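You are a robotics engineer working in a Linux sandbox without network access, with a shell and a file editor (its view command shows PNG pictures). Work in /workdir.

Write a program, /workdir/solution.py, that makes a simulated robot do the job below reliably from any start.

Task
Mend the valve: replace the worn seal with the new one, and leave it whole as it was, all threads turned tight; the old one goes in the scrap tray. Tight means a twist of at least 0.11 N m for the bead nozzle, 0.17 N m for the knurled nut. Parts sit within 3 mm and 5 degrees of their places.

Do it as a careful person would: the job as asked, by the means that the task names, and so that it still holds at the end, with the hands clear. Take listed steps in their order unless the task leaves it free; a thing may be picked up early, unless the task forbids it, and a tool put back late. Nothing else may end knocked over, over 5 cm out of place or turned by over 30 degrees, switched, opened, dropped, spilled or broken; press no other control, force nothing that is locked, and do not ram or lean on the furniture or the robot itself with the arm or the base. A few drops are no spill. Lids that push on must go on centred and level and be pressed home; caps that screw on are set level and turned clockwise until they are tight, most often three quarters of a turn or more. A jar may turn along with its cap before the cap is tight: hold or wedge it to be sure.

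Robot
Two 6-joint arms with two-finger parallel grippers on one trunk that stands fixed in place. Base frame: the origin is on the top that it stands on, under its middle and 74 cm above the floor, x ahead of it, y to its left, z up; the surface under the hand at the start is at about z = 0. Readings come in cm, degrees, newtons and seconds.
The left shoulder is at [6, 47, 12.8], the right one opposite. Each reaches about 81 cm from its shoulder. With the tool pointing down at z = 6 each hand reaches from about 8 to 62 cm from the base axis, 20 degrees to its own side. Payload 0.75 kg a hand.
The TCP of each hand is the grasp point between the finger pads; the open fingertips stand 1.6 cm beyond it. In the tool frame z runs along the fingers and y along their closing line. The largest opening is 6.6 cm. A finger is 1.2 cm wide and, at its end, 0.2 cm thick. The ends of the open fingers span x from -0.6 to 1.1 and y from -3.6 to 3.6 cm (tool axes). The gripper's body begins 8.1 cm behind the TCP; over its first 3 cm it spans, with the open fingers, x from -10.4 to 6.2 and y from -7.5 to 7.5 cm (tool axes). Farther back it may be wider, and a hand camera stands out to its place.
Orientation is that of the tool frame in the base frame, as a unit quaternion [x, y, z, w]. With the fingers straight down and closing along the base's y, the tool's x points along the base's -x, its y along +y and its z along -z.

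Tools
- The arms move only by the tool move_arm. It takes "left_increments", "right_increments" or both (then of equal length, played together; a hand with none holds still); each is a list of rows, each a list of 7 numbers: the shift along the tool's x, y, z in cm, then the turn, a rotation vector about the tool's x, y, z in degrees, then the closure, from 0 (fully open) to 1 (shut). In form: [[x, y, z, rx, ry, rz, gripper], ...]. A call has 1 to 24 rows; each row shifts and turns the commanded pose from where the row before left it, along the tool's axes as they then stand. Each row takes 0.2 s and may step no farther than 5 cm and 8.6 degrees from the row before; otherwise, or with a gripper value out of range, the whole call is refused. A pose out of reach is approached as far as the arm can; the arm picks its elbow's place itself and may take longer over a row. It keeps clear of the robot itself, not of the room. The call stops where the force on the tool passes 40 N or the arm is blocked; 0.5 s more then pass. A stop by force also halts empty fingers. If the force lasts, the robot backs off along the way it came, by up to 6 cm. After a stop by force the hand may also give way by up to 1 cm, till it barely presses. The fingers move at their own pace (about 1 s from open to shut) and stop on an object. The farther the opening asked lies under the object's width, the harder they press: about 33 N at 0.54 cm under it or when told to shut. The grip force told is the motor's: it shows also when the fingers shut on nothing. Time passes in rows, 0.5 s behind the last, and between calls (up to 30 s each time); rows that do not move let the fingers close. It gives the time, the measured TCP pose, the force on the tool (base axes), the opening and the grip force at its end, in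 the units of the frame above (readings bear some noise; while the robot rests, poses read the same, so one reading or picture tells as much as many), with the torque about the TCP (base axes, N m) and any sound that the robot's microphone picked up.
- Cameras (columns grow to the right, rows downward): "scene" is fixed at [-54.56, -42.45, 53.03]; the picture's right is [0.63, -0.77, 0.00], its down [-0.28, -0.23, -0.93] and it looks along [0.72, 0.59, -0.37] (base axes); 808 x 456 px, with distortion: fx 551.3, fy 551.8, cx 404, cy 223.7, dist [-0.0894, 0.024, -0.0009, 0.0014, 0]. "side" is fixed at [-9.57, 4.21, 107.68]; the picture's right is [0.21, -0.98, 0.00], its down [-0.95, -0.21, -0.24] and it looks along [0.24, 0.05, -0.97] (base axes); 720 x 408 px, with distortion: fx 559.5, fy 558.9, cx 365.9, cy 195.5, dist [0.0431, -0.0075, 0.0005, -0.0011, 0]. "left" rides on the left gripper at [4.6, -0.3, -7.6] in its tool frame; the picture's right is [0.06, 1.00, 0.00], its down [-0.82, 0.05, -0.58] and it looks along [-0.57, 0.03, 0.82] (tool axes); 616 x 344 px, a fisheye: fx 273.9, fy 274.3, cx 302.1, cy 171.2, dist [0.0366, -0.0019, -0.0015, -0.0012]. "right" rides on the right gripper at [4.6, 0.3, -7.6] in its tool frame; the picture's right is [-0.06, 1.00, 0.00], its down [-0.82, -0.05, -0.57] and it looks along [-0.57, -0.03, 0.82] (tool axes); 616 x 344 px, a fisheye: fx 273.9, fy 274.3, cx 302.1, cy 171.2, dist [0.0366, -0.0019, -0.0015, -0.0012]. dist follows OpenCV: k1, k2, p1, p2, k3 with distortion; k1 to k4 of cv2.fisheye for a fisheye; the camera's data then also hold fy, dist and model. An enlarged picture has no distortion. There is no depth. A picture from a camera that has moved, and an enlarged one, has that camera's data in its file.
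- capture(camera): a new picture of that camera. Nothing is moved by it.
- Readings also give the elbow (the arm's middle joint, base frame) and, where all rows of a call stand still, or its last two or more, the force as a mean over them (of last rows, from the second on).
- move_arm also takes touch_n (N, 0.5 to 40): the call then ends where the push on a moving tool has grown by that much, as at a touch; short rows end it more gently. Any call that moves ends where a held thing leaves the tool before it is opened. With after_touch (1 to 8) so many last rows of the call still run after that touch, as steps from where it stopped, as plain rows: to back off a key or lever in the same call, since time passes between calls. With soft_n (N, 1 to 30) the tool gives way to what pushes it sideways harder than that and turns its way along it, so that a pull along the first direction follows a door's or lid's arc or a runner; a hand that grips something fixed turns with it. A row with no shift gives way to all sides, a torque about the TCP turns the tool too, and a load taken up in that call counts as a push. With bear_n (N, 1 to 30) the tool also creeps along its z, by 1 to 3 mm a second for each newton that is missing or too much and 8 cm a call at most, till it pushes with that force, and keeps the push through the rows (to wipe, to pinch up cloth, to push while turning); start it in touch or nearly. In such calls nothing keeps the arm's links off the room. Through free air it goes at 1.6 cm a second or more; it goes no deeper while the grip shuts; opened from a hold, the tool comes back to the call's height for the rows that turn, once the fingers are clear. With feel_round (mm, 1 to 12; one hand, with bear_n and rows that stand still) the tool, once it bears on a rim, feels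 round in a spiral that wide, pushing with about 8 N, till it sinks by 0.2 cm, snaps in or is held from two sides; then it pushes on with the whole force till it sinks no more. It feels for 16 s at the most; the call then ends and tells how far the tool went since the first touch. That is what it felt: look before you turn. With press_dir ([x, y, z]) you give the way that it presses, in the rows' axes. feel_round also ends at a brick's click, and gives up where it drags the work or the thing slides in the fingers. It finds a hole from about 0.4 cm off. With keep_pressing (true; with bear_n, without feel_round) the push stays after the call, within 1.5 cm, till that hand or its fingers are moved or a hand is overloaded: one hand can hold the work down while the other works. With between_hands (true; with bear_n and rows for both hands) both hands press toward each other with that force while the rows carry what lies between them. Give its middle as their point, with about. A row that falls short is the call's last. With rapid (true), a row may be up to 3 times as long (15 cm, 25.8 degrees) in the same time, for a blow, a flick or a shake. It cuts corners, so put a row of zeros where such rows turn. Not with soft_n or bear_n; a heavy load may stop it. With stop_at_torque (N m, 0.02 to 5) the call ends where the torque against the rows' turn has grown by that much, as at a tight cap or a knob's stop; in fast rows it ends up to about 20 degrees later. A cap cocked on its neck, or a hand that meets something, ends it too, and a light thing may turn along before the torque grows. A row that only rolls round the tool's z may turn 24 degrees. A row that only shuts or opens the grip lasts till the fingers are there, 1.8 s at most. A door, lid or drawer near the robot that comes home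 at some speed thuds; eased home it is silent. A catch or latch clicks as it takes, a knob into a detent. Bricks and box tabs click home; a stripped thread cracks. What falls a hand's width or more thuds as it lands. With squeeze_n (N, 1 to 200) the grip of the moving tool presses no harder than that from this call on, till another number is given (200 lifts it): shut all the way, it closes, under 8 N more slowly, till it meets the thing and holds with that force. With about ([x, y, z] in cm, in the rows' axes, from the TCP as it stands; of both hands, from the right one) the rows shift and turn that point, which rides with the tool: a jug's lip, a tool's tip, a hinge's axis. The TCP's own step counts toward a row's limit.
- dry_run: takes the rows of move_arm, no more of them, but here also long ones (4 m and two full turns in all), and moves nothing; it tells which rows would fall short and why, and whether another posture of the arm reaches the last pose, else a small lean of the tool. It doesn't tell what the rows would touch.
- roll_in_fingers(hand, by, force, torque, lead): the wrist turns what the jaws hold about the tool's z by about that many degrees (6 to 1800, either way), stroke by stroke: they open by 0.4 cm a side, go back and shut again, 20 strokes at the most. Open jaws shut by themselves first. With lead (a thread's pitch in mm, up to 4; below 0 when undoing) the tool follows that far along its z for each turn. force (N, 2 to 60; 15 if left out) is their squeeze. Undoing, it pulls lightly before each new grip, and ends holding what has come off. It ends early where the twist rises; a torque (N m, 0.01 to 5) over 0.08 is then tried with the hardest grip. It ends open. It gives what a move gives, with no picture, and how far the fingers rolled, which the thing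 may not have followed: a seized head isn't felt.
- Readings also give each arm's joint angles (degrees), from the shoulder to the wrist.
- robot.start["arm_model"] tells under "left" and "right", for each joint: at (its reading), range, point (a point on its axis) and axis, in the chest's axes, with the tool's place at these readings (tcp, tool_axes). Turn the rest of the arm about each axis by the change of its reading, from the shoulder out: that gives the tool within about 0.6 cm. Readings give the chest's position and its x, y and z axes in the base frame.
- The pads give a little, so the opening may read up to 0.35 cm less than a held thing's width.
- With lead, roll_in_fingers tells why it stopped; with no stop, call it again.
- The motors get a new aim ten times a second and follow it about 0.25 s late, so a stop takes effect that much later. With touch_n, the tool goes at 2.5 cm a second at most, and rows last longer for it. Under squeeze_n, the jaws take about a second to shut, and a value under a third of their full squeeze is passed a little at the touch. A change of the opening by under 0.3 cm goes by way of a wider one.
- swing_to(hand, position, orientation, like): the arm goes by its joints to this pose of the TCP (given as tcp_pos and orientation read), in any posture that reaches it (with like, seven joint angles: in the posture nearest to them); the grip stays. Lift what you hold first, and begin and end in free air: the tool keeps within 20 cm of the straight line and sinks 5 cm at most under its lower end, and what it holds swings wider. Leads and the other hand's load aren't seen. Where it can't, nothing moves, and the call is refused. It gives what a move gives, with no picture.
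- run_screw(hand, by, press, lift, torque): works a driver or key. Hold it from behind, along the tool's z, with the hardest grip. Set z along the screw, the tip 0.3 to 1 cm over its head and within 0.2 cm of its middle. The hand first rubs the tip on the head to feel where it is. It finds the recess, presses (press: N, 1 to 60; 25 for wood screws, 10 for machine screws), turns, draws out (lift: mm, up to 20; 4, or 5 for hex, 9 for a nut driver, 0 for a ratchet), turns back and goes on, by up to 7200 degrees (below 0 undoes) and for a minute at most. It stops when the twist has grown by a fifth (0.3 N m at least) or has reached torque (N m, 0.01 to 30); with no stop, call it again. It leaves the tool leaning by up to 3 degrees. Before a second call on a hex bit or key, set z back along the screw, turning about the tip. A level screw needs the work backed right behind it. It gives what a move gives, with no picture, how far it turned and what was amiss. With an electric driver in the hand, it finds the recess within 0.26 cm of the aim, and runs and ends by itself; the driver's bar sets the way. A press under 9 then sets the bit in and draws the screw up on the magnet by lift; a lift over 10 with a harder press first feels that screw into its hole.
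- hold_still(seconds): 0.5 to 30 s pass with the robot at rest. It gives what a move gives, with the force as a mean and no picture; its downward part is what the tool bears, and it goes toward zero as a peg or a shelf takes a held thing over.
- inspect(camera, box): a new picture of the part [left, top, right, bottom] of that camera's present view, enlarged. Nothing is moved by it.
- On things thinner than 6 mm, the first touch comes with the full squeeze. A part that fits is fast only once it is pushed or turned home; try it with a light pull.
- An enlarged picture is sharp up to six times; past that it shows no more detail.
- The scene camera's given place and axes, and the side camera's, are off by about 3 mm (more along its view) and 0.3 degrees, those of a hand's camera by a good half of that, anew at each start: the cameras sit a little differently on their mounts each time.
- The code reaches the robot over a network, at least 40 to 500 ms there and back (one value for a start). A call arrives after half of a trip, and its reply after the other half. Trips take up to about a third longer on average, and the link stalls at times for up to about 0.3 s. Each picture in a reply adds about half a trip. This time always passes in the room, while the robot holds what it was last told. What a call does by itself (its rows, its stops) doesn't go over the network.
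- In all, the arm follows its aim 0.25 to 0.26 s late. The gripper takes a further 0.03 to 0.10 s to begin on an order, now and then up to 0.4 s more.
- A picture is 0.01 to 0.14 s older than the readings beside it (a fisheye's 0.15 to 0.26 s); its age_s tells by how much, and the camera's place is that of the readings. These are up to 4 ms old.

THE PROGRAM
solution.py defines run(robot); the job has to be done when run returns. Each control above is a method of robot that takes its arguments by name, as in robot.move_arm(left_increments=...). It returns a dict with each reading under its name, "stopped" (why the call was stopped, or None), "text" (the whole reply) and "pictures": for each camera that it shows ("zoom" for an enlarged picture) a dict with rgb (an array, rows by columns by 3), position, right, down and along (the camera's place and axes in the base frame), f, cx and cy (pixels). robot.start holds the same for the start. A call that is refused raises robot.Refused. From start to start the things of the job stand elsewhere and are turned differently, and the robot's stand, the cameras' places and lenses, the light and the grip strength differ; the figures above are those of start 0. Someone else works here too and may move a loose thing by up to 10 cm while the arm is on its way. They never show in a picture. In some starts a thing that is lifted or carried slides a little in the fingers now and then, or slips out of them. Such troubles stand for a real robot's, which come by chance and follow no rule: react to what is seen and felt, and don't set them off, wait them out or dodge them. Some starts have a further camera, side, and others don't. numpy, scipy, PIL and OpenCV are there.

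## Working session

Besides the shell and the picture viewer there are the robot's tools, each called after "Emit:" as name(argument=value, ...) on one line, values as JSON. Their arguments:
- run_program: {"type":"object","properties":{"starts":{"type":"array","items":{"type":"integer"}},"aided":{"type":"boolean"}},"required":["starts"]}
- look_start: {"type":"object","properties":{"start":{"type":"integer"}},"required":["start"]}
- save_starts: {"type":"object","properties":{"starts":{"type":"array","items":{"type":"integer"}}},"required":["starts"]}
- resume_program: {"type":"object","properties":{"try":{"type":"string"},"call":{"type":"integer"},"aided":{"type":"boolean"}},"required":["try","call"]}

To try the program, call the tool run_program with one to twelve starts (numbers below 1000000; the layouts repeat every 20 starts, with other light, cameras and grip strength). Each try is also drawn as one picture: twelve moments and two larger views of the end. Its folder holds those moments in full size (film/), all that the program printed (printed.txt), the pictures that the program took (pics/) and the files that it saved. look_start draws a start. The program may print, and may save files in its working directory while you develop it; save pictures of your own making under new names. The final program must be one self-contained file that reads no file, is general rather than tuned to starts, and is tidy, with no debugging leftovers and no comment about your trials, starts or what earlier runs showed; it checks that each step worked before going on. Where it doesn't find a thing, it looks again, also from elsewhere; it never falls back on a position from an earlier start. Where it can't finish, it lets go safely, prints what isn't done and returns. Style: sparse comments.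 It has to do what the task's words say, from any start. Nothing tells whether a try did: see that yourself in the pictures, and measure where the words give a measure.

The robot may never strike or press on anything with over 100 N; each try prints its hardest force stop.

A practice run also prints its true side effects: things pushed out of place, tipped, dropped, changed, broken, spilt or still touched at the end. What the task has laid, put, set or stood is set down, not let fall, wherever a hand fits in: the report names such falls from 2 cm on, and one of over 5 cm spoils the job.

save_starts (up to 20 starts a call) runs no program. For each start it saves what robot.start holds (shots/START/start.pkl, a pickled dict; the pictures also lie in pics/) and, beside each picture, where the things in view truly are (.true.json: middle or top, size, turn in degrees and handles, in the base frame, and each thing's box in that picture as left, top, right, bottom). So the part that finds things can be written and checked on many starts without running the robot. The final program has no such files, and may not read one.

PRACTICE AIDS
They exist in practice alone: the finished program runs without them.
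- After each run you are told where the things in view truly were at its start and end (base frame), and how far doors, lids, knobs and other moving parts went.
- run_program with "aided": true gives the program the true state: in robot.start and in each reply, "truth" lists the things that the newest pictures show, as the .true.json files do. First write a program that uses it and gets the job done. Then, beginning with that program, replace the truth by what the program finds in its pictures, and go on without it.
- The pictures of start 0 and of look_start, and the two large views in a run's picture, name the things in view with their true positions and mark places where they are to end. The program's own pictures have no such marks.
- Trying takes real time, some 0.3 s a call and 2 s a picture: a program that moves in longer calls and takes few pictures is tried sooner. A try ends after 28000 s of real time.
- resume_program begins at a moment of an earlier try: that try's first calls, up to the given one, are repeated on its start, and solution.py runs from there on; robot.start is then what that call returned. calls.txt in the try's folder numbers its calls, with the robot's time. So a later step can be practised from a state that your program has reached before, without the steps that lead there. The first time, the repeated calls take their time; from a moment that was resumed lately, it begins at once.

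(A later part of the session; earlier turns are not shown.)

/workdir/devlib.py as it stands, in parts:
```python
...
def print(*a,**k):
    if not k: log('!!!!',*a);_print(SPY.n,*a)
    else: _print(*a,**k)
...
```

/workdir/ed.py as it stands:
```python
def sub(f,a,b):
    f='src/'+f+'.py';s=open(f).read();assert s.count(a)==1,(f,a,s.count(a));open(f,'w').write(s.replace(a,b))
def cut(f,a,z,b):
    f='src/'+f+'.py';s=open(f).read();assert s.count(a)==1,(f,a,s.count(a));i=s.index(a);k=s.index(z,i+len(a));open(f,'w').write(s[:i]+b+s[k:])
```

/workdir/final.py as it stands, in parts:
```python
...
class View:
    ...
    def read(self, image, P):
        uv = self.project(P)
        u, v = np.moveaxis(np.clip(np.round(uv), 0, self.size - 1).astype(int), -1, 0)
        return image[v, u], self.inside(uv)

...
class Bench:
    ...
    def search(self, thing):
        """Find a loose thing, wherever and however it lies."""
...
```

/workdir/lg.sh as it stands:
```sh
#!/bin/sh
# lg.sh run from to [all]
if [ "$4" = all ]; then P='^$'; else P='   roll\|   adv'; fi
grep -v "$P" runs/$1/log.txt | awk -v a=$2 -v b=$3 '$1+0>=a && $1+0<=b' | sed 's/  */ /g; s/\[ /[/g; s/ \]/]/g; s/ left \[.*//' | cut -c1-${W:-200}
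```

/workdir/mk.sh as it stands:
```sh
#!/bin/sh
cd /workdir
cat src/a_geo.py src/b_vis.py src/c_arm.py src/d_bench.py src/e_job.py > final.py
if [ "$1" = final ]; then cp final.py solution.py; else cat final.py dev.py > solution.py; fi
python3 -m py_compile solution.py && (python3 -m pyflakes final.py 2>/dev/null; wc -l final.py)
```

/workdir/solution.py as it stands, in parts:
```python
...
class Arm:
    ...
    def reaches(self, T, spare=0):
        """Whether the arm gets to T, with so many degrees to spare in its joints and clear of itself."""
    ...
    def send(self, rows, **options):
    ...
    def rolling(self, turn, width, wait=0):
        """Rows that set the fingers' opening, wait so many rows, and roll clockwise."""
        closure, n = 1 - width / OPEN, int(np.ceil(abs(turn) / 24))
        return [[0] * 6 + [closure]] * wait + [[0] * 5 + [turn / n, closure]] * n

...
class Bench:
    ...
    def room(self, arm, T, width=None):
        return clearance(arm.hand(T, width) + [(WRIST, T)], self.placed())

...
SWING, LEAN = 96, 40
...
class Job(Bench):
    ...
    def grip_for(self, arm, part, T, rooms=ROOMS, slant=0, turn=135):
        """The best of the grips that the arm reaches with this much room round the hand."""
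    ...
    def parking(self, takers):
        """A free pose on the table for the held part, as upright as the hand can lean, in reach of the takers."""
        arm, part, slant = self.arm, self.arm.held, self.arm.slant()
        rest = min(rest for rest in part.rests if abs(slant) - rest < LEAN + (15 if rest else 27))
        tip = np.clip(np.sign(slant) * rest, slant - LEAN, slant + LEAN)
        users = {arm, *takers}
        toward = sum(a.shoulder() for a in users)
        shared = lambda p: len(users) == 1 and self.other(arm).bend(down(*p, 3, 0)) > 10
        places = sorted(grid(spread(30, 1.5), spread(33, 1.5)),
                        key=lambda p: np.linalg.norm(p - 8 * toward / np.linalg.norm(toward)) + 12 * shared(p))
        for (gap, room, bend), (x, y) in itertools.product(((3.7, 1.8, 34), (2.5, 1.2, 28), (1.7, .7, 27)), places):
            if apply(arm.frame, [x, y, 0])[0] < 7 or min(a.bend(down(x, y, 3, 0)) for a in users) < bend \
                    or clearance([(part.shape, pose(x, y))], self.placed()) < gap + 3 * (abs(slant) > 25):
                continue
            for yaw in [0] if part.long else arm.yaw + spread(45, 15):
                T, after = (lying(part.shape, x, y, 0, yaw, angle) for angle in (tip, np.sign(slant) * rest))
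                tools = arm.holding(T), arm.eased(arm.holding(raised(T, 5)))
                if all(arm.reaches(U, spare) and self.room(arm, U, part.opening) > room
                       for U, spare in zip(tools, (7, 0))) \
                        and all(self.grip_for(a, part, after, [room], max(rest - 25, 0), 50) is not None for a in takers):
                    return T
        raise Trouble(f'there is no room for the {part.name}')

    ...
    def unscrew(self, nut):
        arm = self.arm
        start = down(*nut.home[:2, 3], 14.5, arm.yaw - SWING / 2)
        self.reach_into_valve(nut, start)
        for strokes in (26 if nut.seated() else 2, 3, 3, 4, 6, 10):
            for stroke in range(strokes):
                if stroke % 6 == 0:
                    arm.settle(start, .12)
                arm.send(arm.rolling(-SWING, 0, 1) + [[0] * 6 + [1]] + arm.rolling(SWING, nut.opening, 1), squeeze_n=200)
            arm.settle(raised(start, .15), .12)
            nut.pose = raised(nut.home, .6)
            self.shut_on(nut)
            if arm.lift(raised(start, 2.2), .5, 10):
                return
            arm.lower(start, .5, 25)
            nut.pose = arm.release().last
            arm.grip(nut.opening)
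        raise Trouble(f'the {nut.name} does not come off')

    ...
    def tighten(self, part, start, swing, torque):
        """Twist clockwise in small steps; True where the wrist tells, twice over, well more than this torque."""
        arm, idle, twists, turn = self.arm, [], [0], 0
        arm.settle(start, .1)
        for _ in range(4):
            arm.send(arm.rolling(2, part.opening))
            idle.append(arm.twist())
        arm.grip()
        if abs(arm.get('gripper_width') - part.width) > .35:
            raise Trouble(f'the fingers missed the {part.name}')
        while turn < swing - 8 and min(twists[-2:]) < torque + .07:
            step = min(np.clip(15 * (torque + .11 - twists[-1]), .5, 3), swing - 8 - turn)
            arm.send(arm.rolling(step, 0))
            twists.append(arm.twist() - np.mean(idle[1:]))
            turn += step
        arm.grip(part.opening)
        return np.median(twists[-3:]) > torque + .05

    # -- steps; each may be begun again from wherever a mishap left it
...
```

```bash
cd /workdir && W=150 ./lg.sh 033_start10 868 935 all | grep "roll\|grip\|>>\|===="
```

```text
 868 1506.1 roll p[-0.16 -4.59 14.28] t[0.2 0.1] y138.1 Mz 0.02 F [0.7, 1.3, -1.1] w 3.69 0.0
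 869 1509.1 roll p[0.12 -4.53 14.32] t[-0.3 -0.2] y42.9 Mz 0.03 F [5.8, 6.6, 1.5] w 2.41 15.9
 870 1511.7 roll p[-0.03 -4.65 14.34] t[0.3 -0.1] y138.3 Mz -0.01 F [1.6, 0.4, 0.1] w 3.71 0.0
 871 1514.4 roll p[0.12 -4.54 14.32] t[-0.3 -0.4] y43.1 Mz -0.01 F [3.9, 3.6, 0.8] w 2.44 12.4
 872 1516.7 roll p[-0.03 -4.61 14.34] t[0.1 -0.1] y138.1 Mz -0.02 F [1.5, 2.3, -0.4] w 3.73 0.0
 873 1519.5 roll p[-0.03 -4.7 14.34] t[0.1 0.2] y43.6 Mz 0.1 F [-1.1, -1.3, 0.0] w 2.41 11.8
 874 1521.6 roll p[-0.09 -4.57 14.38] t[0. -0.1] y137.8 Mz 0.0 F [1.9, 2.5, 0.6] w 3.69 0.0
 875 1524.4 roll p[0.01 -4.63 14.45] t[0. -0.1] y43.8 Mz 0.16 F [0.9, 1.0, 0.5] w 2.45 15.8
 876 1526.5 roll p[0.02 -4.6 14.46] t[-0.1 -0.2] y138.3 Mz 0.03 F [2.1, 2.7, 0.3] w 3.71 0.1
 876 1526.5 >> tighten knurled nut 
 877 1527.5 roll p[-0.03 -4.56 14.46] t[0.1 -0.3] y136.8 Mz 0.02 F [2.2, 3.1, -0.3] w 3.71 0.1
 878 1528.6 roll p[-0.04 -4.57 14.46] t[0.1 -0.3] y134.5 Mz -0.02 F [1.5, 2.4, 0.0] w 3.71 0.1
 879 1529.7 roll p[-0.04 -4.57 14.47] t[0.1 -0.3] y132.5 Mz 0.02 F [0.8, 2.2, 0.0] w 3.71 0.1
 880 1530.7 roll p[-0.08 -4.68 14.48] t[0. -0.] y130.7 Mz 0.01 F [-0.4, 0.2, -1.4] w 3.71 0.1
 881 1532.3 grip None p[0.06 -4.55 14.49] t[-0.3 -0.4] y130.6 load [-2.5 0.03] F [2.5, 3.1, -0.1] Mz 0.02 w 2.37 32.6
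 882 1533.4 roll p[0.05 -4.53 14.49] t[-0.4 -0.3] y129.3 Mz 0.26 F [1.0, -0.1, -2.3] w 2.37 33.4
 883 1534.4 roll p[0.05 -4.53 14.49] t[-0.3 -0.3] y128.7 Mz 0.24 F [2.4, 0.8, 0.5] w 2.37 33.1
 884 1535.5 roll p[0.04 -4.53 14.49] t[-0.3 -0.3] y128.2 Mz 0.24 F [1.9, 1.7, 0.0] w 2.37 33.4
 885 1536.5 roll p[0.04 -4.52 14.49] t[-0.3 -0.3] y127.5 Mz 0.24 F [4.0, 3.3, 0.3] w 2.37 32.8
 886 1537.6 roll p[0.04 -4.52 14.49] t[-0.3 -0.3] y126.8 Mz 0.23 F [4.0, 3.8, 0.2] w 2.37 32.6
 887 1538.6 roll p[0.03 -4.51 14.49] t[-0.3 -0.3] y126.0 Mz 0.23 F [4.6, 4.9, 0.0] w 2.37 33.4
 888 1539.8 roll p[0.02 -4.5 14.49] t[-0.4 -0.4] y124.9 Mz 0.22 F [4.2, 4.2, 0.4] w 2.37 33.0
 889 1540.9 roll p[0.02 -4.49 14.49] t[-0.3 -0.4] y124.2 Mz 0.29 F [2.5, 0.9, -0.6] w 2.37 33.0
 890 1541.9 roll p[0.02 -4.49 14.49] t[-0.3 -0.4] y123.5 Mz 0.2 F [2.8, 2.8, 0.4] w 2.36 33.2
 891 1543.0 roll p[0.02 -4.48 14.5] t[-0.3 -0.3] y122.2 Mz 0.14 F [1.2, 1.9, 1.1] w 2.36 32.7
 892 1544.0 roll p[0.02 -4.48 14.5] t[-0.3 -0.4] y119.8 Mz 0.2 F [1.1, 0.7, -0.4] w 2.36 33.0
 893 1545.1 roll p[0.02 -4.47 14.51] t[-0.3 -0.4] y118.9 Mz 0.2 F [1.3, 0.9, -0.3] w 2.4 33.6
 894 1546.1 roll p[0.02 -4.47 14.51] t[-0.3 -0.4] y117.7 Mz 0.2 F [3.7, 3.0, -0.5] w 2.4 33.4
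 895 1547.2 roll p[0.03 -4.47 14.51] t[-0.3 -0.4] y116.4 Mz 0.24 F [2.9, 1.7, -0.7] w 2.39 32.7
 896 1548.2 roll p[0.03 -4.47 14.51] t[-0.3 -0.3] y115.8 Mz 0.24 F [1.2, 1.8, -0.1] w 2.39 33.4
 897 1549.3 roll p[0.03 -4.47 14.52] t[-0.3 -0.3] y115.1 Mz 0.22 F [1.9, 1.3, 0.7] w 2.39 32.6
 898 1550.3 roll p[0.03 -4.47 14.52] t[-0.3 -0.3] y114.4 Mz 0.28 F [1.9, 1.4, 0.4] w 2.39 32.8
 899 1551.5 roll p[0.03 -4.46 14.52] t[-0.3 -0.2] y113.7 Mz 0.27 F [1.4, 1.2, -1.1] w 2.39 33.8
 900 1552.7 grip None p[-0.05 -4.55 14.53] t[-0.1 0.] y112.3 load [-4.6 0.01] F [-0.3, -0.2, -2.2] Mz 0.02 w 3.78 0.1
 905 1557.9 ==== step 15 tighten the bead nozzle real 773 cpu 34
 906 1560.0 grip None p[-0.06 -4.51 19.74] t[-0. -0.] y112.4 load [2.1 0.02] F [-0.1, 0.5, -0.1] Mz -0.02 w 3.34 0.1
 917 1574.5 >> tighten bead nozzle 
 918 1575.6 roll p[-0.12 -0.08 14.07] t[-0. -0.1] y103.6 Mz 0.01 F [4.1, 5.4, 1.0] w 3.34 0.1
 919 1576.7 roll p[-0.12 -0.09 14.09] t[-0.1 -0.] y101.4 Mz -0.01 F [3.2, 5.3, 0.8] w 3.34 0.0
 920 1577.7 roll p[-0.12 -0.09 14.1] t[-0.1 -0.] y99.5 Mz 0.01 F [4.0, 5.7, 1.1] w 3.34 0.0
 921 1578.9 roll p[-0.14 -0.09 14.12] t[-0. -0.2] y97.7 Mz 0.03 F [3.1, 5.4, 0.6] w 3.34 0.1
 922 1580.5 grip None p[0.12 -0.09 14.13] t[-0.3 -0.5] y97.2 load [-2. 0.02] F [6.2, 8.4, -0.1] Mz 0.01 w 1.99 33.1
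 923 1581.7 roll p[0.12 -0.1 14.13] t[-0.5 -0.4] y96.1 Mz 0.31 F [4.0, 3.6, 0.7] w 2.0 32.7
 924 1582.7 roll p[0.12 -0.11 14.13] t[-0.5 -0.4] y95.6 Mz 0.28 F [2.2, 2.4, -1.3] w 2.0 33.3
 925 1584.0 grip None p[-0.03 -0.22 14.15] t[-0.1 -0.1] y93.5 load [-2.5 -0.18] F [0.1, 0.4, -0.6] Mz 0.01 w 3.39 0.1
 928 1588.1 ==== step 16 scrap the worn seal real 809 cpu 36
 928 1588.1 >> rest right
 929 1593.0 >> take worn seal
 930 1594.5 grip None p[-8.47 49.38 30.57] t[0.2 0.7] y0.1 load [-0.9 -0.05] F [-0.8, 0.6, -0.9] Mz 0.0 w 3.18 0.1
```

```bash
cd /workdir && cat > t35.py <<'E'
import glob,re,sys,numpy as np
for d in sorted(glob.glob('runs/0*_start*')):
    if d[5:8] not in sys.argv[1:]: continue
    try: L=open(d+'/log.txt').read().split('\n')
    except: continue
    out=[];G=[]
    for i,l in enumerate(L):
        if '>> tighten' in l:
            tw=[];j=i+6
            while j<len(L) and ' roll ' in L[j]:
                tw.append(float(re.search(r'Mz (\S+)',L[j]).group(1)));G.append(float(L[j].split()[-1]));j+=1
            if tw: out.append('%s n%d %.2f/%.2f'%('N' if 'nut' in l else 'Z',len(tw),np.median(tw[-3:]),max(tw)))
    if out: print(d[5:],'grip %.0f'%np.median(G),' | '.join(out))
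E
python3 t35.py 026 029 031 033
```

```text
026_start0 grip 33 N n21 0.04/0.06 | N n21 0.00/0.06
026_start1 grip 33 N n5 0.30/0.35 | N n21 0.03/0.07
026_start10 grip 33 N n21 0.02/0.07 | N n2 0.30/0.33 | N n6 0.28/0.36
026_start15 grip 33 N n21 0.02/0.05 | N n5 0.29/0.32
026_start18 grip 33 N n8 0.31/0.32 | N n5 0.29/0.37
026_start3 grip 33 N n2 0.31/0.31 | N n21 0.04/0.07
026_start4 grip 33 N n21 0.03/0.08
026_start9 grip 33 N n4 0.29/0.30 | N n6 0.29/0.33
029_start0 grip 33 N n2 0.33/0.33 | N n2 0.30/0.32 | Z n2 0.24/0.27
029_start11 grip 33 N n2 0.32/0.33 | N n2 0.32/0.32 | Z n2 0.28/0.30
029_start12 grip 33 N n2 0.26/0.28 | N n5 0.27/0.28 | Z n2 0.29/0.31
029_start14 grip 33 N n7 0.28/0.33 | N n2 0.32/0.34 | Z n2 0.28/0.30
029_start17 grip 33 N n2 0.27/0.28 | N n9 0.26/0.27 | Z n2 0.29/0.29
029_start19 grip 33 N n3 0.31/0.32 | N n2 0.31/0.32 | Z n2 0.29/0.31
029_start2 grip 33 N n2 0.29/0.30 | N n5 0.23/0.23 | Z n2 0.26/0.27
029_start4 grip 33 N n10 0.30/0.32 | N n8 0.25/0.25 | Z n2 0.29/0.30
029_start6 grip 33 N n7 0.27/0.29 | N n2 0.32/0.33 | Z n2 0.29/0.29
029_start8 grip 33 N n10 0.29/0.30 | N n15 0.26/0.30 | Z n2 0.29/0.29
031_start1 grip 33 N n12 0.26/0.29 | N n10 0.30/0.32 | Z n2 0.35/0.38
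031_start13 grip 33 N n2 0.33/0.34 | N n13 0.25/0.25 | Z n2 0.33/0.34
031_start15 grip 33 N n30 0.00/0.07 | N n2 0.30/0.31 | N n2 0.28/0.30 | Z n2 0.31/0.33
031_start16 grip 33 N n11 0.26/0.26 | N n2 0.28/0.28 | Z n2 0.34/0.35
031_start18 grip 33 N n10 0.25/0.27 | N n5 0.26/0.27 | Z n2 0.34/0.34
031_start3 grip 33 N n5 0.29/0.29 | N n7 0.25/0.30 | Z n2 0.32/0.34
031_start4 grip 33 N n7 0.25/0.26 | N n16 0.24/0.27 | Z n2 0.38/0.38
031_start5 grip 33 N n7 0.26/0.27 | N n7 0.25/0.26 | Z n2 0.37/0.37
031_start7 grip 33 N n2 0.25/0.26 | N n11 0.27/0.31 | Z n2 0.33/0.37
031_start8 grip 33 N n10 0.30/0.31 | N n9 0.26/0.32 | Z n2 0.33/0.34
031_start9 grip 33 N n2 0.28/0.30 | N n6 0.28/0.28 | Z n2 0.32/0.33
033_start10 grip 33 N n23 0.27/0.34 | N n18 0.27/0.29 | Z n2 0.30/0.31
```

```bash
cd /workdir && grep -l "crack" runs/0[23]*/log.txt; python3 - <<'E'
from ed import *
sub('e_job','''                if all(arm.reaches(U, spare) and self.room(arm, U, part.opening) > room
                       for U, spare in zip(tools, (7, 0))) \\
                        and all(self.grip_for(a, part, after, [room], max(rest - 25, 0), 50) is not None for a in takers):
                    return T
''','''                regrips = (self.grip_for(a, part, after, [room], max(rest - 25, 0), 50) for a in takers)
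                if all(arm.reaches(U, spare) and self.room(arm, U, part.opening) > room
                       for U, spare in zip(tools, (7, 0))) and all(grip is not None for grip in regrips):
                    return T
''')
sub('e_job','''                arm.send(arm.rolling(-SWING, 0, 1) + [[0] * 6 + [1]] + arm.rolling(SWING, nut.opening, 1), squeeze_n=200)
''','''                undo = arm.rolling(-SWING, 0, 1) + [[0] * 6 + [1]]
                arm.send(undo + arm.rolling(SWING, nut.opening, 1), squeeze_n=200)
''')
sub('e_job','''            step = min(np.clip(15 * (torque + .11 - twists[-1]), .5, 3), swing - 8 - turn)
''','''            step = min(np.clip(10 * (torque + .11 - twists[-1]), .7, 3), swing - 8 - turn)
''')
sub('e_job','''        return np.median(twists[-3:]) > torque + .05
''','''        borne = np.median(twists[-3:])
        print(f'The {part.name} bears a twist of {borne:.2f} N m.')
        return borne > torque + .05
''')
E
./mk.sh final; cp -r src src_034; cp solution.py sol_034.py
```

```text
1519 final.py
```

Emit:
run_program(starts=[20,21,22,26,30,31,32,34,37,39])

```text
start 20: the program ran to its end; ended at 1443 s after 915 calls; force stops 0; side effects: none; picture: runs/034_start20/film.png
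truly, at the start (base frame, cm): seal middle [17.2, -24.7, 1.0], turned -110.0 degrees; valve housing middle [15.2, 0.0, 8.6], turned -90.0 degrees; nozzle plate middle [16.0, 0.0, 11.6], turned -90.0 degrees; bead nozzle middle [16.0, 0.0, 14.5], turned -90.0 degrees; knurled nut middle [16.0, 4.6, 13.0], turned -90.0 degrees; knurled nut middle [16.0, -4.6, 13.0], turned -90.0 degrees; scrap tray top [7.5, 33.0, 0.4], turned -90.0 degrees; leaflet middle [45.8, 0.5, 13.3], turned -100.0 degrees; scrap tray middle [7.5, 33.0, 1.3], turned -90.0 degrees
truly, at the end (base frame, cm): seal middle [16.0, 0.0, 8.0], turned -110.0 degrees; valve housing middle [15.3, 0.1, 8.6], turned -90.0 degrees; nozzle plate middle [16.0, -0.1, 11.5], turned -90.0 degrees; bead nozzle middle [16.0, -0.1, 14.5], turned -90.0 degrees; knurled nut middle [16.0, 4.6, 13.0], turned -82.0 degrees; knurled nut middle [16.0, -4.6, 13.0], turned -121.0 degrees; worn seal middle [8.7, 29.0, 1.4], turned -90.0 degrees; scrap tray top [7.5, 33.0, 0.4], turned -90.0 degrees; scrap tray middle [7.5, 33.0, 1.3], turned -90.0 degrees
The knurled nut bears a twist of 0.26 N m.
The knurled nut bears a twist of 0.24 N m.
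The bead nozzle bears a twist of 0.25 N m.
The valve is mended.

start 21: the program ran to its end; ended at 1599 s after 929 calls; force stops 0; side effects: none; picture: runs/034_start21/film.png
truly, at the start (base frame, cm): seal middle [22.7, -23.5, 1.0], turned 150.0 degrees; valve housing middle [25.2, -10.0, 8.6], turned -90.0 degrees; nozzle plate middle [26.0, -10.0, 11.6], turned -90.0 degrees; bead nozzle middle [26.0, -10.0, 14.5], turned -90.0 degrees; knurled nut middle [26.0, -5.4, 13.0], turned -90.0 degrees; knurled nut middle [26.0, -14.6, 13.0], turned -90.0 degrees; scrap tray top [17.5, 23.0, 0.4], turned -90.0 degrees; leaflet middle [51.0, -7.8, 13.3], turned -74.0 degrees; scrap tray middle [17.5, 23.0, 1.3], turned -90.0 degrees
truly, at the end (base frame, cm): seal middle [26.0, -10.0, 8.0], turned 152.0 degrees; valve housing middle [25.2, -10.1, 8.6], turned -90.0 degrees; nozzle plate middle [26.0, -10.1, 11.5], turned -90.0 degrees; bead nozzle middle [26.0, -10.1, 14.5], turned -90.0 degrees; knurled nut middle [26.0, -5.4, 13.0], turned -120.0 degrees; knurled nut middle [26.0, -14.6, 13.0], turned -123.0 degrees; worn seal middle [17.6, 22.9, 1.4], turned -88.0 degrees; scrap tray top [17.5, 23.0, 0.4], turned -90.0 degrees; scrap tray middle [17.5, 23.0, 1.3], turned -90.0 degrees
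Trouble: the needle seat does not lie as it did.
The knurled nut bears a twist of 0.25 N m.
The knurled nut bears a twist of 0.25 N m.
The bead nozzle bears a twist of 0.27 N m.
The valve is mended.

start 22: the program ran to its end; ended at 1624 s after 903 calls; force stops 0; side effects: none; picture: runs/034_start22/film.png
truly, at the start (base frame, cm): seal middle [16.6, -5.9, 1.0], turned 158.0 degrees; valve housing middle [25.2, 0.0, 8.6], turned -90.0 degrees; nozzle plate middle [26.0, 0.0, 11.6], turned -90.0 degrees; bead nozzle middle [26.0, 0.0, 14.5], turned -90.0 degrees; knurled nut middle [26.0, 4.6, 13.0], turned -90.0 degrees; knurled nut middle [26.0, -4.6, 13.0], turned -90.0 degrees; scrap tray top [17.5, 33.0, 0.4], turned -90.0 degrees; leaflet middle [51.2, 3.7, 13.3], turned -74.0 degrees; scrap tray middle [17.5, 33.0, 1.3], turned -90.0 degrees
truly, at the end (base frame, cm): seal middle [26.0, 0.0, 8.0], turned 158.0 degrees; valve housing middle [25.2, -0.1, 8.6], turned -90.0 degrees; nozzle plate middle [26.0, 0.1, 11.5], turned -90.0 degrees; bead nozzle middle [26.0, 0.1, 14.5], turned -90.0 degrees; knurled nut middle [26.0, 4.6, 13.0], turned -141.0 degrees; knurled nut middle [26.0, -4.6, 13.0], turned -97.0 degrees; worn seal middle [18.1, 31.8, 1.4], turned -105.0 degrees; scrap tray top [17.5, 33.0, 0.4], turned -90.0 degrees; scrap tray middle [17.5, 33.0, 1.3], turned -90.0 degrees
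The knurled nut bears a twist of 0.28 N m.
The knurled nut bears a twist of 0.33 N m.
The bead nozzle bears a twist of 0.35 N m.
The valve is mended.

start 26: the program ran to its end; ended at 1372 s after 912 calls; force stops 0; side effects: none; picture: runs/034_start26/film.png
truly, at the start (base frame, cm): seal middle [17.8, 7.3, 1.0], turned 51.0 degrees; valve housing middle [30.2, 5.0, 8.6], turned -90.0 degrees; nozzle plate middle [31.0, 5.0, 11.6], turned -90.0 degrees; bead nozzle middle [31.0, 5.0, 14.5], turned -90.0 degrees; knurled nut middle [31.0, 9.6, 13.0], turned -90.0 degrees; knurled nut middle [31.0, 0.4, 13.0], turned -90.0 degrees; scrap tray top [22.5, 38.0, 0.4], turned -90.0 degrees; scrap tray middle [22.5, 38.0, 1.3], turned -90.0 degrees; leaflet middle [52.3, 16.4, 13.3], turned -96.0 degrees
truly, at the end (base frame, cm): seal middle [31.0, 5.0, 8.0], turned 52.0 degrees; valve housing middle [30.1, 5.1, 8.6], turned -90.0 degrees; nozzle plate middle [31.0, 5.0, 11.5], turned -90.0 degrees; bead nozzle middle [31.0, 5.0, 14.5], turned -90.0 degrees; knurled nut middle [31.0, 9.6, 13.0], turned -144.0 degrees; knurled nut middle [31.0, 0.4, 13.0], turned -121.0 degrees; worn seal middle [23.2, 38.1, 1.4], turned -77.0 degrees; scrap tray top [22.5, 38.0, 0.4], turned -90.0 degrees; scrap tray middle [22.5, 38.0, 1.3], turned -90.0 degrees; leaflet middle [52.3, 16.4, 13.3], turned -96.0 degrees
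The knurled nut bears a twist of 0.27 N m.
The knurled nut bears a twist of 0.25 N m.
The bead nozzle bears a twist of 0.28 N m.
The valve is mended.

start 30: the program ran to its end; ended at 1459 s after 1040 calls; force stops 0; side effects: none; picture: runs/034_start30/film.png
truly, at the start (base frame, cm): seal middle [12.2, -14.3, 1.0], turned -102.0 degrees; valve housing middle [35.2, -5.0, 8.6], turned -90.0 degrees; nozzle plate middle [36.0, -5.0, 11.6], turned -90.0 degrees; bead nozzle middle [36.0, -5.0, 14.5], turned -90.0 degrees; knurled nut middle [36.0, -0.4, 13.0], turned -90.0 degrees; knurled nut middle [36.0, -9.6, 13.0], turned -90.0 degrees; scrap tray top [27.5, 28.0, 0.4], turned -90.0 degrees; scrap tray middle [27.5, 28.0, 1.3], turned -90.0 degrees
truly, at the end (base frame, cm): seal middle [36.0, -5.0, 8.0], turned -103.0 degrees; valve housing middle [35.2, -5.0, 8.6], turned -90.0 degrees; nozzle plate middle [36.0, -4.9, 11.5], turned -89.0 degrees; bead nozzle middle [36.0, -4.9, 14.5], turned -89.0 degrees; knurled nut middle [36.0, -0.4, 13.0], turned -125.0 degrees; knurled nut middle [36.0, -9.6, 13.0], turned -120.0 degrees; worn seal middle [27.6, 28.1, 1.4], turned -105.0 degrees; scrap tray top [27.5, 28.0, 0.4], turned -90.0 degrees; scrap tray middle [27.5, 28.0, 1.3], turned -90.0 degrees
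The knurled nut bears a twist of 0.05 N m.
The knurled nut bears a twist of -0.03 N m.
The knurled nut bears a twist of 0.29 N m.
The knurled nut bears a twist of 0.25 N m.
The bead nozzle bears a twist of 0.27 N m.
The valve is mended.

start 31: the program ran to its end; ended at 740 s after 313 calls; force stops 0; side effects: none; picture: runs/034_start31/film.png
truly, at the start (base frame, cm): seal middle [24.7, -16.5, 1.0], turned -149.0 degrees; valve housing middle [25.2, 0.0, 8.6], turned -90.0 degrees; nozzle plate middle [26.0, 0.0, 11.6], turned -90.0 degrees; bead nozzle middle [26.0, 0.0, 14.5], turned -90.0 degrees; knurled nut middle [26.0, 4.6, 13.0], turned -90.0 degrees; knurled nut middle [26.0, -4.6, 13.0], turned -90.0 degrees; scrap tray top [17.5, 33.0, 0.4], turned -90.0 degrees; leaflet middle [51.1, -12.5, 13.3], turned -92.0 degrees; scrap tray middle [17.5, 33.0, 1.3], turned -90.0 degrees
truly, at the end (base frame, cm): seal middle [24.7, -16.5, 1.0], turned -149.0 degrees; valve housing middle [25.2, 0.0, 8.6], turned -90.0 degrees; needle seat middle [25.4, -0.1, 11.4], turned -98.0 degrees; nozzle plate middle [9.4, -16.5, 1.4], turned -90.0 degrees; bead nozzle middle [9.4, -16.5, 4.3], turned -90.0 degrees; knurled nut middle [20.2, 13.5, 1.0], turned -120.0 degrees; knurled nut middle [18.3, -13.6, 1.0], turned -69.0 degrees; worn seal middle [26.0, 0.0, 8.0], turned -90.0 degrees; scrap tray top [17.5, 33.0, 0.4], turned -90.0 degrees; scrap tray middle [17.5, 33.0, 1.3], turned -90.0 degrees; leaflet middle [51.1, -12.5, 13.3], turned -92.0 degrees
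Trouble: the needle seat slipped out of the fingers.
Trouble: the needle seat does not lie as it did.
Trouble: the needle seat does not lie as it did.
Trouble: the needle seat does not lie as it did.
Trouble: no hand can get at the needle seat.
Trouble: the needle seat does not lie as it did.
Trouble: the needle seat does not lie as it did.
Trouble: no hand can get at the needle seat.
Not done: take off the needle seat, take off the valve housing, take off the worn seal, lay out the parts, fit the new seal, fit the valve housing, fit the needle seat, fit the nozzle plate, screw on the knurled nut, screw on the knurled nut, tighten the bead nozzle, scrap the worn seal.

start 32: the program ran to its end; ended at 1620 s after 952 calls; force stops 0; side effects: none; picture: runs/034_start32/film.png
truly, at the start (base frame, cm): seal middle [30.8, -28.7, 1.0], turned -166.0 degrees; valve housing middle [35.2, -10.0, 8.6], turned -90.0 degrees; nozzle plate middle [36.0, -10.0, 11.6], turned -90.0 degrees; bead nozzle middle [36.0, -10.0, 14.5], turned -90.0 degrees; knurled nut middle [36.0, -5.4, 13.0], turned -90.0 degrees; knurled nut middle [36.0, -14.6, 13.0], turned -90.0 degrees; scrap tray top [27.5, 23.0, 0.4], turned -90.0 degrees; scrap tray middle [27.5, 23.0, 1.3], turned -90.0 degrees; leaflet middle [63.7, -13.3, 13.3], turned -81.0 degrees
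truly, at the end (base frame, cm): seal middle [36.0, -10.0, 8.0], turned -166.0 degrees; valve housing middle [35.3, -10.0, 8.6], turned -90.0 degrees; nozzle plate middle [36.0, -10.1, 11.5], turned -90.0 degrees; bead nozzle middle [36.0, -10.1, 14.5], turned -90.0 degrees; knurled nut middle [36.0, -5.4, 13.0], turned -121.0 degrees; knurled nut middle [36.0, -14.6, 13.0], turned -133.0 degrees; worn seal middle [27.7, 23.0, 1.4], turned -95.0 degrees; scrap tray top [27.5, 23.0, 0.4], turned -90.0 degrees; scrap tray middle [27.5, 23.0, 1.3], turned -90.0 degrees
The knurled nut bears a twist of 0.25 N m.
The knurled nut bears a twist of 0.26 N m.
The bead nozzle bears a twist of 0.32 N m.
The valve is mended.

start 34: the program ran to its end; ended at 1528 s after 966 calls; force stops 0; side effects: none; picture: runs/034_start34/film.png
truly, at the start (base frame, cm): seal middle [14.7, -18.6, 1.0], turned -119.0 degrees; valve housing middle [20.2, -5.0, 8.6], turned -90.0 degrees; nozzle plate middle [21.0, -5.0, 11.6], turned -90.0 degrees; bead nozzle middle [21.0, -5.0, 14.5], turned -90.0 degrees; knurled nut middle [21.0, -0.4, 13.0], turned -90.0 degrees; knurled nut middle [21.0, -9.6, 13.0], turned -90.0 degrees; scrap tray top [12.5, 28.0, 0.4], turned -90.0 degrees; leaflet middle [44.1, -7.9, 13.3], turned -109.0 degrees; scrap tray middle [12.5, 28.0, 1.3], turned -90.0 degrees
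truly, at the end (base frame, cm): seal middle [21.0, -5.0, 8.0], turned -119.0 degrees; valve housing middle [20.1, -5.1, 8.6], turned -90.0 degrees; nozzle plate middle [20.9, -5.1, 11.5], turned -90.0 degrees; bead nozzle middle [20.9, -5.1, 14.5], turned -90.0 degrees; knurled nut middle [21.0, -0.4, 13.0], turned -111.0 degrees; knurled nut middle [21.0, -9.6, 13.0], turned -97.0 degrees; worn seal middle [12.5, 28.0, 1.4], turned -92.0 degrees; scrap tray top [12.5, 28.0, 0.4], turned -90.0 degrees; scrap tray middle [12.5, 28.0, 1.3], turned -90.0 degrees; leaflet middle [44.1, -7.9, 13.3], turned -109.0 degrees
The knurled nut bears a twist of 0.24 N m.
The knurled nut bears a twist of 0.05 N m.
The knurled nut bears a twist of 0.25 N m.
The bead nozzle bears a twist of 0.33 N m.
The valve is mended.

start 37: the program ran to its end; ended at 1433 s after 928 calls; force stops 0; side effects: none; picture: runs/034_start37/film.png
truly, at the start (base frame, cm): seal middle [19.0, -17.8, 1.0], turned -67.0 degrees; valve housing middle [30.2, -10.0, 8.6], turned -90.0 degrees; nozzle plate middle [31.0, -10.0, 11.6], turned -90.0 degrees; bead nozzle middle [31.0, -10.0, 14.5], turned -90.0 degrees; knurled nut middle [31.0, -5.4, 13.0], turned -90.0 degrees; knurled nut middle [31.0, -14.6, 13.0], turned -90.0 degrees; scrap tray top [22.5, 23.0, 0.4], turned -90.0 degrees; leaflet middle [61.0, -19.0, 13.3], turned -88.0 degrees; scrap tray middle [22.5, 23.0, 1.3], turned -90.0 degrees
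truly, at the end (base frame, cm): seal middle [31.0, -10.0, 8.0], turned -66.0 degrees; valve housing middle [30.1, -10.1, 8.6], turned -90.0 degrees; nozzle plate middle [31.0, -10.0, 11.5], turned -90.0 degrees; bead nozzle middle [31.0, -10.0, 14.5], turned -90.0 degrees; knurled nut middle [31.0, -5.4, 13.0], turned -123.0 degrees; knurled nut middle [31.0, -14.6, 13.0], turned -134.0 degrees; worn seal middle [22.7, 23.1, 1.4], turned -91.0 degrees; scrap tray top [22.5, 23.0, 0.4], turned -90.0 degrees; scrap tray middle [22.5, 23.0, 1.3], turned -90.0 degrees
Trouble: the needle seat does not lie as it did.
The knurled nut bears a twist of 0.34 N m.
The knurled nut bears a twist of 0.26 N m.
The bead nozzle bears a twist of 0.28 N m.
The valve is mended.

start 39: the program ran to its end; ended at 1658 s after 1029 calls; force stops 0; side effects: none; picture: runs/034_start39/film.png
truly, at the start (base frame, cm): seal middle [11.8, -9.8, 1.0], turned -106.0 degrees; valve housing middle [25.2, -5.0, 8.6], turned -90.0 degrees; nozzle plate middle [26.0, -5.0, 11.6], turned -90.0 degrees; bead nozzle middle [26.0, -5.0, 14.5], turned -90.0 degrees; knurled nut middle [26.0, -0.4, 13.0], turned -90.0 degrees; knurled nut middle [26.0, -9.6, 13.0], turned -90.0 degrees; scrap tray top [17.5, 28.0, 0.4], turned -90.0 degrees; leaflet middle [49.5, -4.8, 13.3], turned -98.0 degrees; scrap tray middle [17.5, 28.0, 1.3], turned -90.0 degrees
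truly, at the end (base frame, cm): seal middle [26.0, -5.0, 8.0], turned -106.0 degrees; valve housing middle [25.1, -5.0, 8.6], turned -90.0 degrees; nozzle plate middle [25.9, -4.9, 11.5], turned -90.0 degrees; bead nozzle middle [25.9, -4.9, 14.5], turned -90.0 degrees; knurled nut middle [26.0, -0.4, 13.0], turned -127.0 degrees; knurled nut middle [26.0, -9.6, 13.0], turned -103.0 degrees; worn seal middle [17.6, 27.9, 1.4], turned -93.0 degrees; scrap tray top [17.5, 28.0, 0.4], turned -90.0 degrees; scrap tray middle [17.5, 28.0, 1.3], turned -90.0 degrees
Trouble: the needle seat slipped out of the fingers.
Trouble: the needle seat does not lie as it did.
Trouble: the needle seat slipped out of the fingers.
The knurled nut bears a twist of 0.28 N m.
The knurled nut bears a twist of 0.27 N m.
The bead nozzle bears a twist of 0.30 N m.
The valve is mended.
```

```bash
cd /workdir && ls runs/034_start31/pics | grep -v json | tail -32 | tr '\n' ' '; cat mont.py; grep -n inspect runs/034_start31/calls.txt | tail -22 | tr '\n' ';'
```

```text
036_scene.png 043_zoom.png 047_zoom.png 051_zoom.png 055_zoom.png 059_zoom.png 062_zoom.png 071_zoom.png 132_zoom.png 147_zoom.png 155_zoom.png 205_zoom.png 221_zoom.png 228_zoom.png 250_zoom.png 265_zoom.png 271_zoom.png 295_zoom.png 298_zoom.png 302_zoom.png 305_zoom.png 311_zoom.png 317_zoom.png 323_zoom.png 330_zoom.png 333_zoom.png 336_zoom.png 340_zoom.png 345_zoom.png 348_zoom.png 351_zoom.png 356_zoom.png import cv2,numpy as np,sys,os
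def mont(fs,out,cols=3,w=616,label=True):
    ims=[]
    for f in fs:
        im=cv2.imread(f) if isinstance(f,str) else f.copy()
        h=int(round(im.shape[0]*w/im.shape[1]))
        im=cv2.resize(im,(w,h),interpolation=cv2.INTER_AREA if im.shape[1]>w else cv2.INTER_CUBIC)
        if label and isinstance(f,str): cv2.putText(im,os.path.basename(f)[:-4],(3,14),0,0.5,(0,255,255),1)
        ims.append(im)
    H=max(i.shape[0] for i in ims)
    ims=[np.pad(i,((0,H-i.shape[0]),(0,0),(0,0))) for i in ims]
    while len(ims)%cols: ims.append(np.zeros_like(ims[0]))
    cv2.imwrite(out,np.vstack([np.hstack(ims[r:r+cols]) for r in range(0,len(ims),cols)]))
if __name__=='__main__':
    mont(sys.argv[3:],'v/a.png',int(sys.argv[1]),int(sys.argv[2]))
125:125 254.4 s inspect;169:169 372.1 s inspect;184:184 390.8 s inspect;190:190 405.2 s inspect;211:211 434.9 s inspect;225:225 454.0 s inspect;231:231 463.6 s inspect;253:253 493.0 s inspect;256:256 496.9 s inspect;260:260 508.1 s inspect;263:263 516.4 s inspect;268:268 546.7 s inspect;273:273 588.1 s inspect;279:279 611.8 s inspect;284:284 655.2 s inspect;287:287 659.1 s inspect;290:290 663.4 s inspect;294:294 683.1 s inspect;298:298 693.6 s inspect;301:301 697.6 s inspect;304:304 702.4 s inspect;309:309 715.4 s inspect;
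```

```bash
cd /workdir && P=runs/034_start31/pics && python3 mont.py 3 520 $P/265_zoom.png $P/271_zoom.png $P/295_zoom.png $P/298_zoom.png $P/302_zoom.png $P/305_zoom.png $P/311_zoom.png $P/323_zoom.png $P/336_zoom.png
```

```text
(no output)
```

View /workdir/v/a.png

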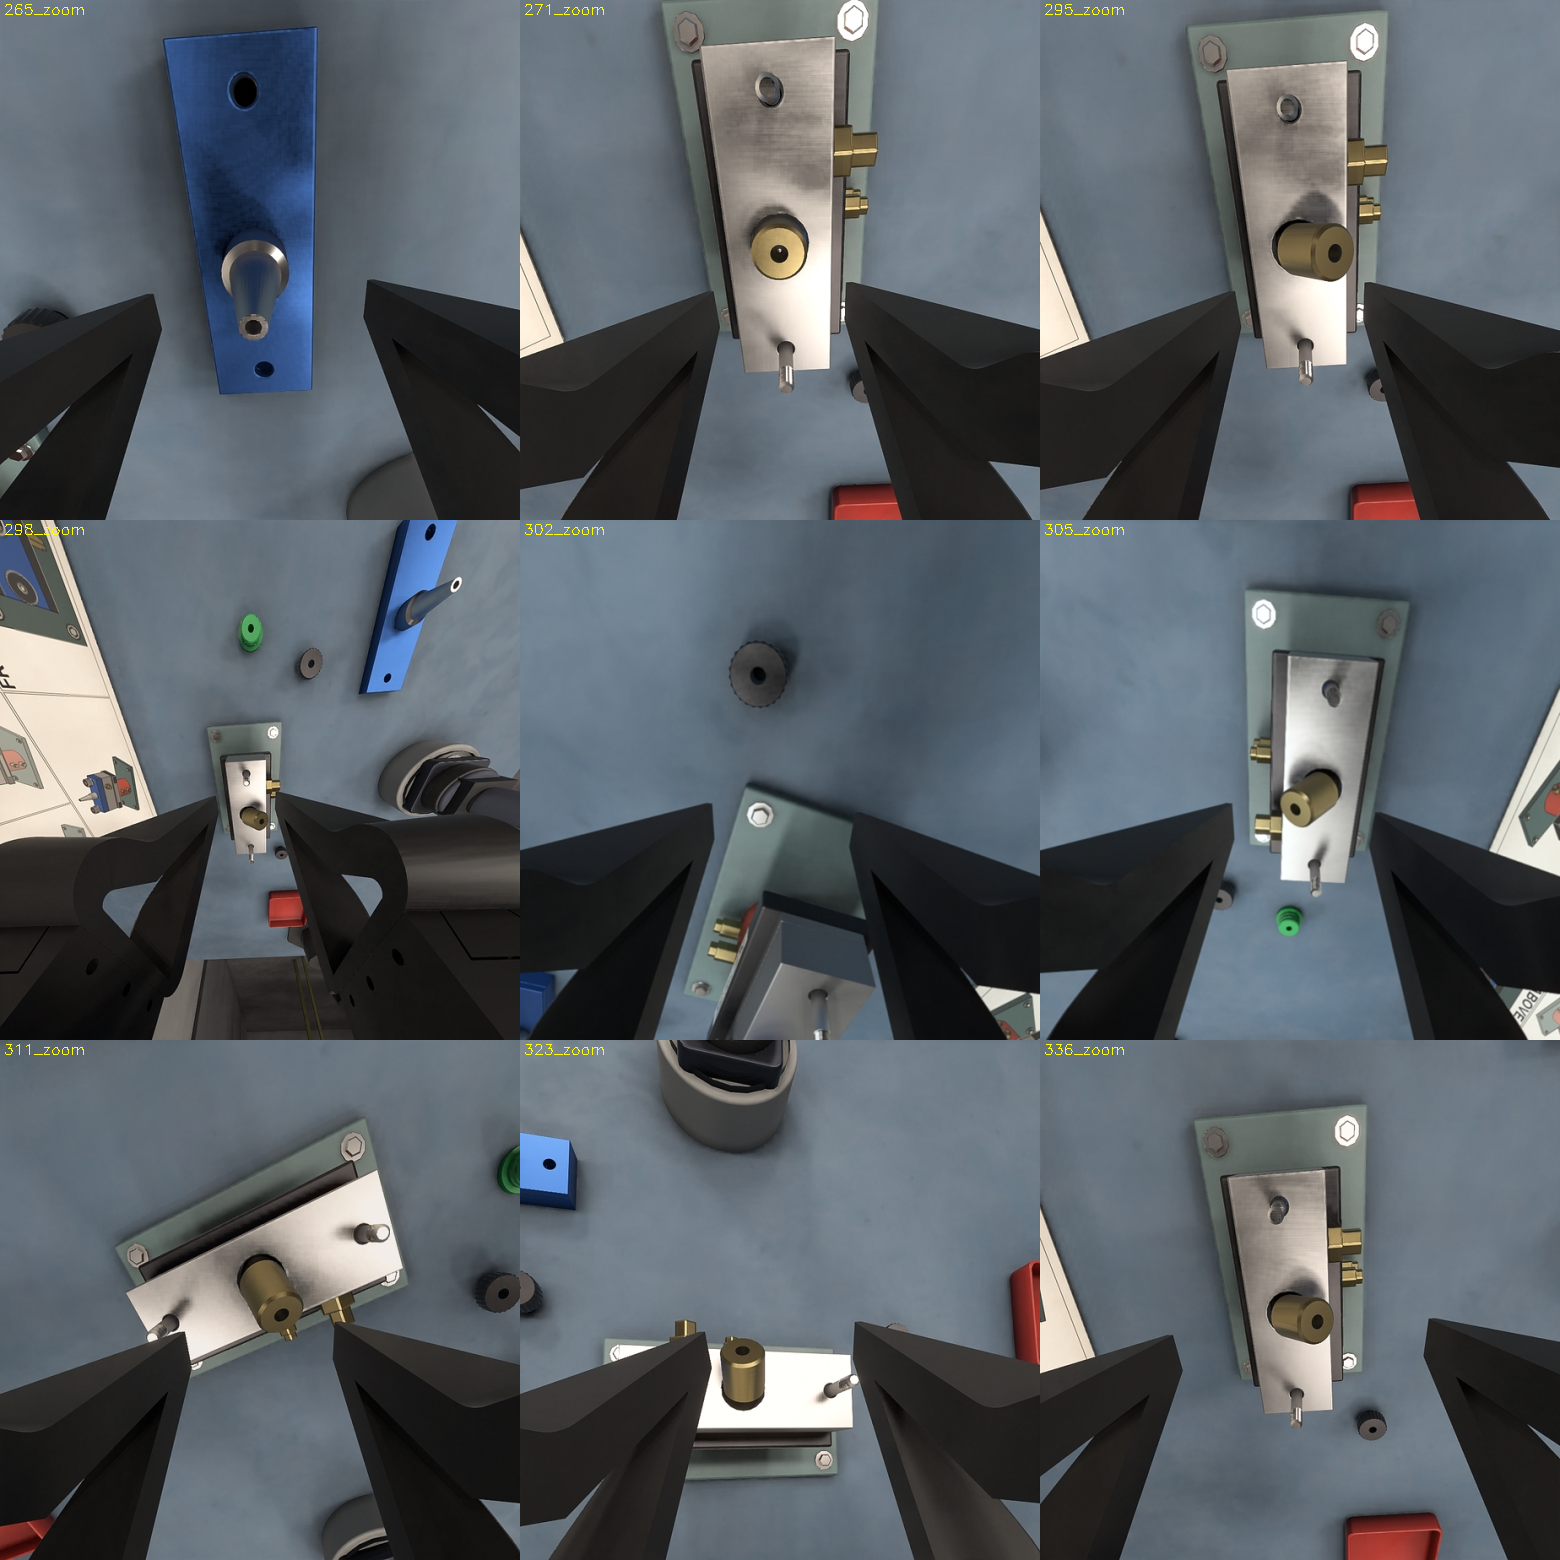

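```bash
cd /workdir && for f in runs/0*/log.txt; do python3 - "$f" <<'E'
import sys,re
L=open(sys.argv[1]).read().split('\n');step=''
for i,l in enumerate(L):
    m=re.search(r'==== step (\d+)',l)
    if m: step=m.group(1)
    if 'slipped out' in l and '!!!!' in l:
        prev=[x for x in L[max(0,i-12):i] if ' p[' in x]
        ph=[x for x in L[:i] if '>> ' in x][-1].split('>>')[1]
        nxt=[x for x in L[i:i+60] if ' spot ' in x and 'TRUE [(' in x]
        print(sys.argv[1][5:-8],'step',step,ph,'|',l.split('the ')[1][:14],'| last',re.search(r'p\[.*?\]',prev[-1]).group(0) if prev else '','|',nxt[0].split('TRUE')[1][:75] if nxt else '')
E
done; grep -c slipped runs/034*/printed.txt
```

```text
026_start12 step 3  put   | knurled nut sl | last p[ 0.05  4.5  14.48] |  [([1.2, 2.0, 13.0], -25.0, 180), ([-11.7, -9.1, 1.0], 9.0, 0)]
026_start4 step 13  push_home  | knurled nut sl | last p[ -3.01 -18.16   3.51] |  [([0.0, 4.6, 13.0], -39.0, 0), ([-7.0, -18.6, 1.3], -6.0, 90)]
029_start12 step 11  push_home  | needle seat sl | last p[  2.93 -15.02   3.48] |  [([0.1, -14.2, 1.0], -19.0, 90)]
029_start14 step 6  withdraw | valve housing  | last p[ 0.   -0.11  9.88] |  [([-0.8, 0.0, 8.6], 0.0, 0)]
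029_start4 step 2  put  | knurled nut sl | last p[ -2.9  -14.96   1.43] |  [([0.0, 4.6, 13.0], 0.0, 0), ([-2.7, -14.8, 1.0], 22.0, 0)]
runs/034_start20/printed.txt:0
runs/034_start21/printed.txt:0
runs/034_start22/printed.txt:0
runs/034_start26/printed.txt:0
runs/034_start30/printed.txt:0
runs/034_start31/printed.txt:1
runs/034_start32/printed.txt:0
runs/034_start34/printed.txt:0
runs/034_start37/printed.txt:0
runs/034_start39/printed.txt:2
```

```bash
cd /workdir && cat > cfg.py <<'E'
CFG.update(stop=6,verbose=True,tries=5)
E
./mk.sh; cat cfg_droptest.py; sed -n 1,40p t33.py
```

```text
1519 final.py
CFG.update(stop=4,verbose=True,tries=5,drops=[('knurled nut','off')])
def _hook(job,i):
    if i==3:
        log('==== test righting');job.attempt(lambda:job.lay_out(job.nuts[0]),3)
        arm=job.arm_for(job.seal)
        def tip():
            job.pick(job.seal,arm);a=job.arm
            a.through([a.aim@pose(z=-2)@pose(ry=RNG.choice([-1,1])*38)]);a.send([[0,0,0,0,0,0,0]]*3);a.release();job.back_off(5)
        job.attempt(tip,2);log('==== test righting seal');job.attempt(lambda:job.lay_out(job.seal),3);CFG['stop']=3
CFG['hook']=_hook
from tl import *
import t19
from t19 import *
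j=t19.setup(4)
for p in (*j.nuts,j.plate,j.seat,j.housing,j.worn):
    a=j.arm=j.arm_for(p);g=j.grips(a,p,p.home)[0];G=inv(g)@p.home;a.held=p;a.grasp=G@pose(rz=0 if p.long else heading(inv(G)));p.pose=None
    T=j.parking(j.arms if p is j.worn else [a]);p.pose=T;a.held=None;print(p.name,a.side,T[:2,3])
print(j.seal.pose[:2,3],j.leaflet.pose[:2,3],heading(j.leaflet.pose))
j.seal.pose=None
for x in np.arange(12,-22,-1.5):
    print('%5.1f'%x,''.join('#' if (c:=clearance([(SEAL,pose(x,y))],j.placed()))<0 else '+' if c<2.5 else (lambda b:'B' if min(b)>27 else 'r' if b[0]>27 else 'l' if b[1]>27 else ' ')([a.bend(down(x,y,3,0)) for a in j.arms]) for y in np.arange(33,-33,-1.5)))
```

Emit:
run_program(starts=[31], aided=true)

```text
start 31: the program ran to its end; ended at 528 s after 270 calls; force stops 0; side effects: none; picture: runs/035_start31/film.png
truly, at the start (base frame, cm): seal middle [24.7, -16.5, 1.0], turned -149.0 degrees; valve housing middle [25.2, 0.0, 8.6], turned -90.0 degrees; nozzle plate middle [26.0, 0.0, 11.6], turned -90.0 degrees; bead nozzle middle [26.0, 0.0, 14.5], turned -90.0 degrees; knurled nut middle [26.0, 4.6, 13.0], turned -90.0 degrees; knurled nut middle [26.0, -4.6, 13.0], turned -90.0 degrees; scrap tray top [17.5, 33.0, 0.4], turned -90.0 degrees; leaflet middle [51.1, -12.5, 13.3], turned -92.0 degrees; scrap tray middle [17.5, 33.0, 1.3], turned -90.0 degrees
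truly, at the end (base frame, cm): seal middle [24.7, -16.5, 1.0], turned -149.0 degrees; valve housing middle [25.2, 0.0, 8.6], turned -90.0 degrees; needle seat middle [31.8, -14.9, 1.2], turned -105.0 degrees; nozzle plate middle [9.4, -16.4, 1.4], turned -90.0 degrees; bead nozzle middle [9.4, -16.4, 4.3], turned -90.0 degrees; knurled nut middle [20.1, 13.5, 1.0], turned -105.0 degrees; knurled nut middle [18.4, -13.6, 1.0], turned -93.0 degrees; scrap tray top [17.5, 33.0, 0.4], turned -90.0 degrees; leaflet middle [51.1, -12.5, 13.3], turned -92.0 degrees; scrap tray middle [17.5, 33.0, 1.3], turned -90.0 degrees
270 done, real 861
```

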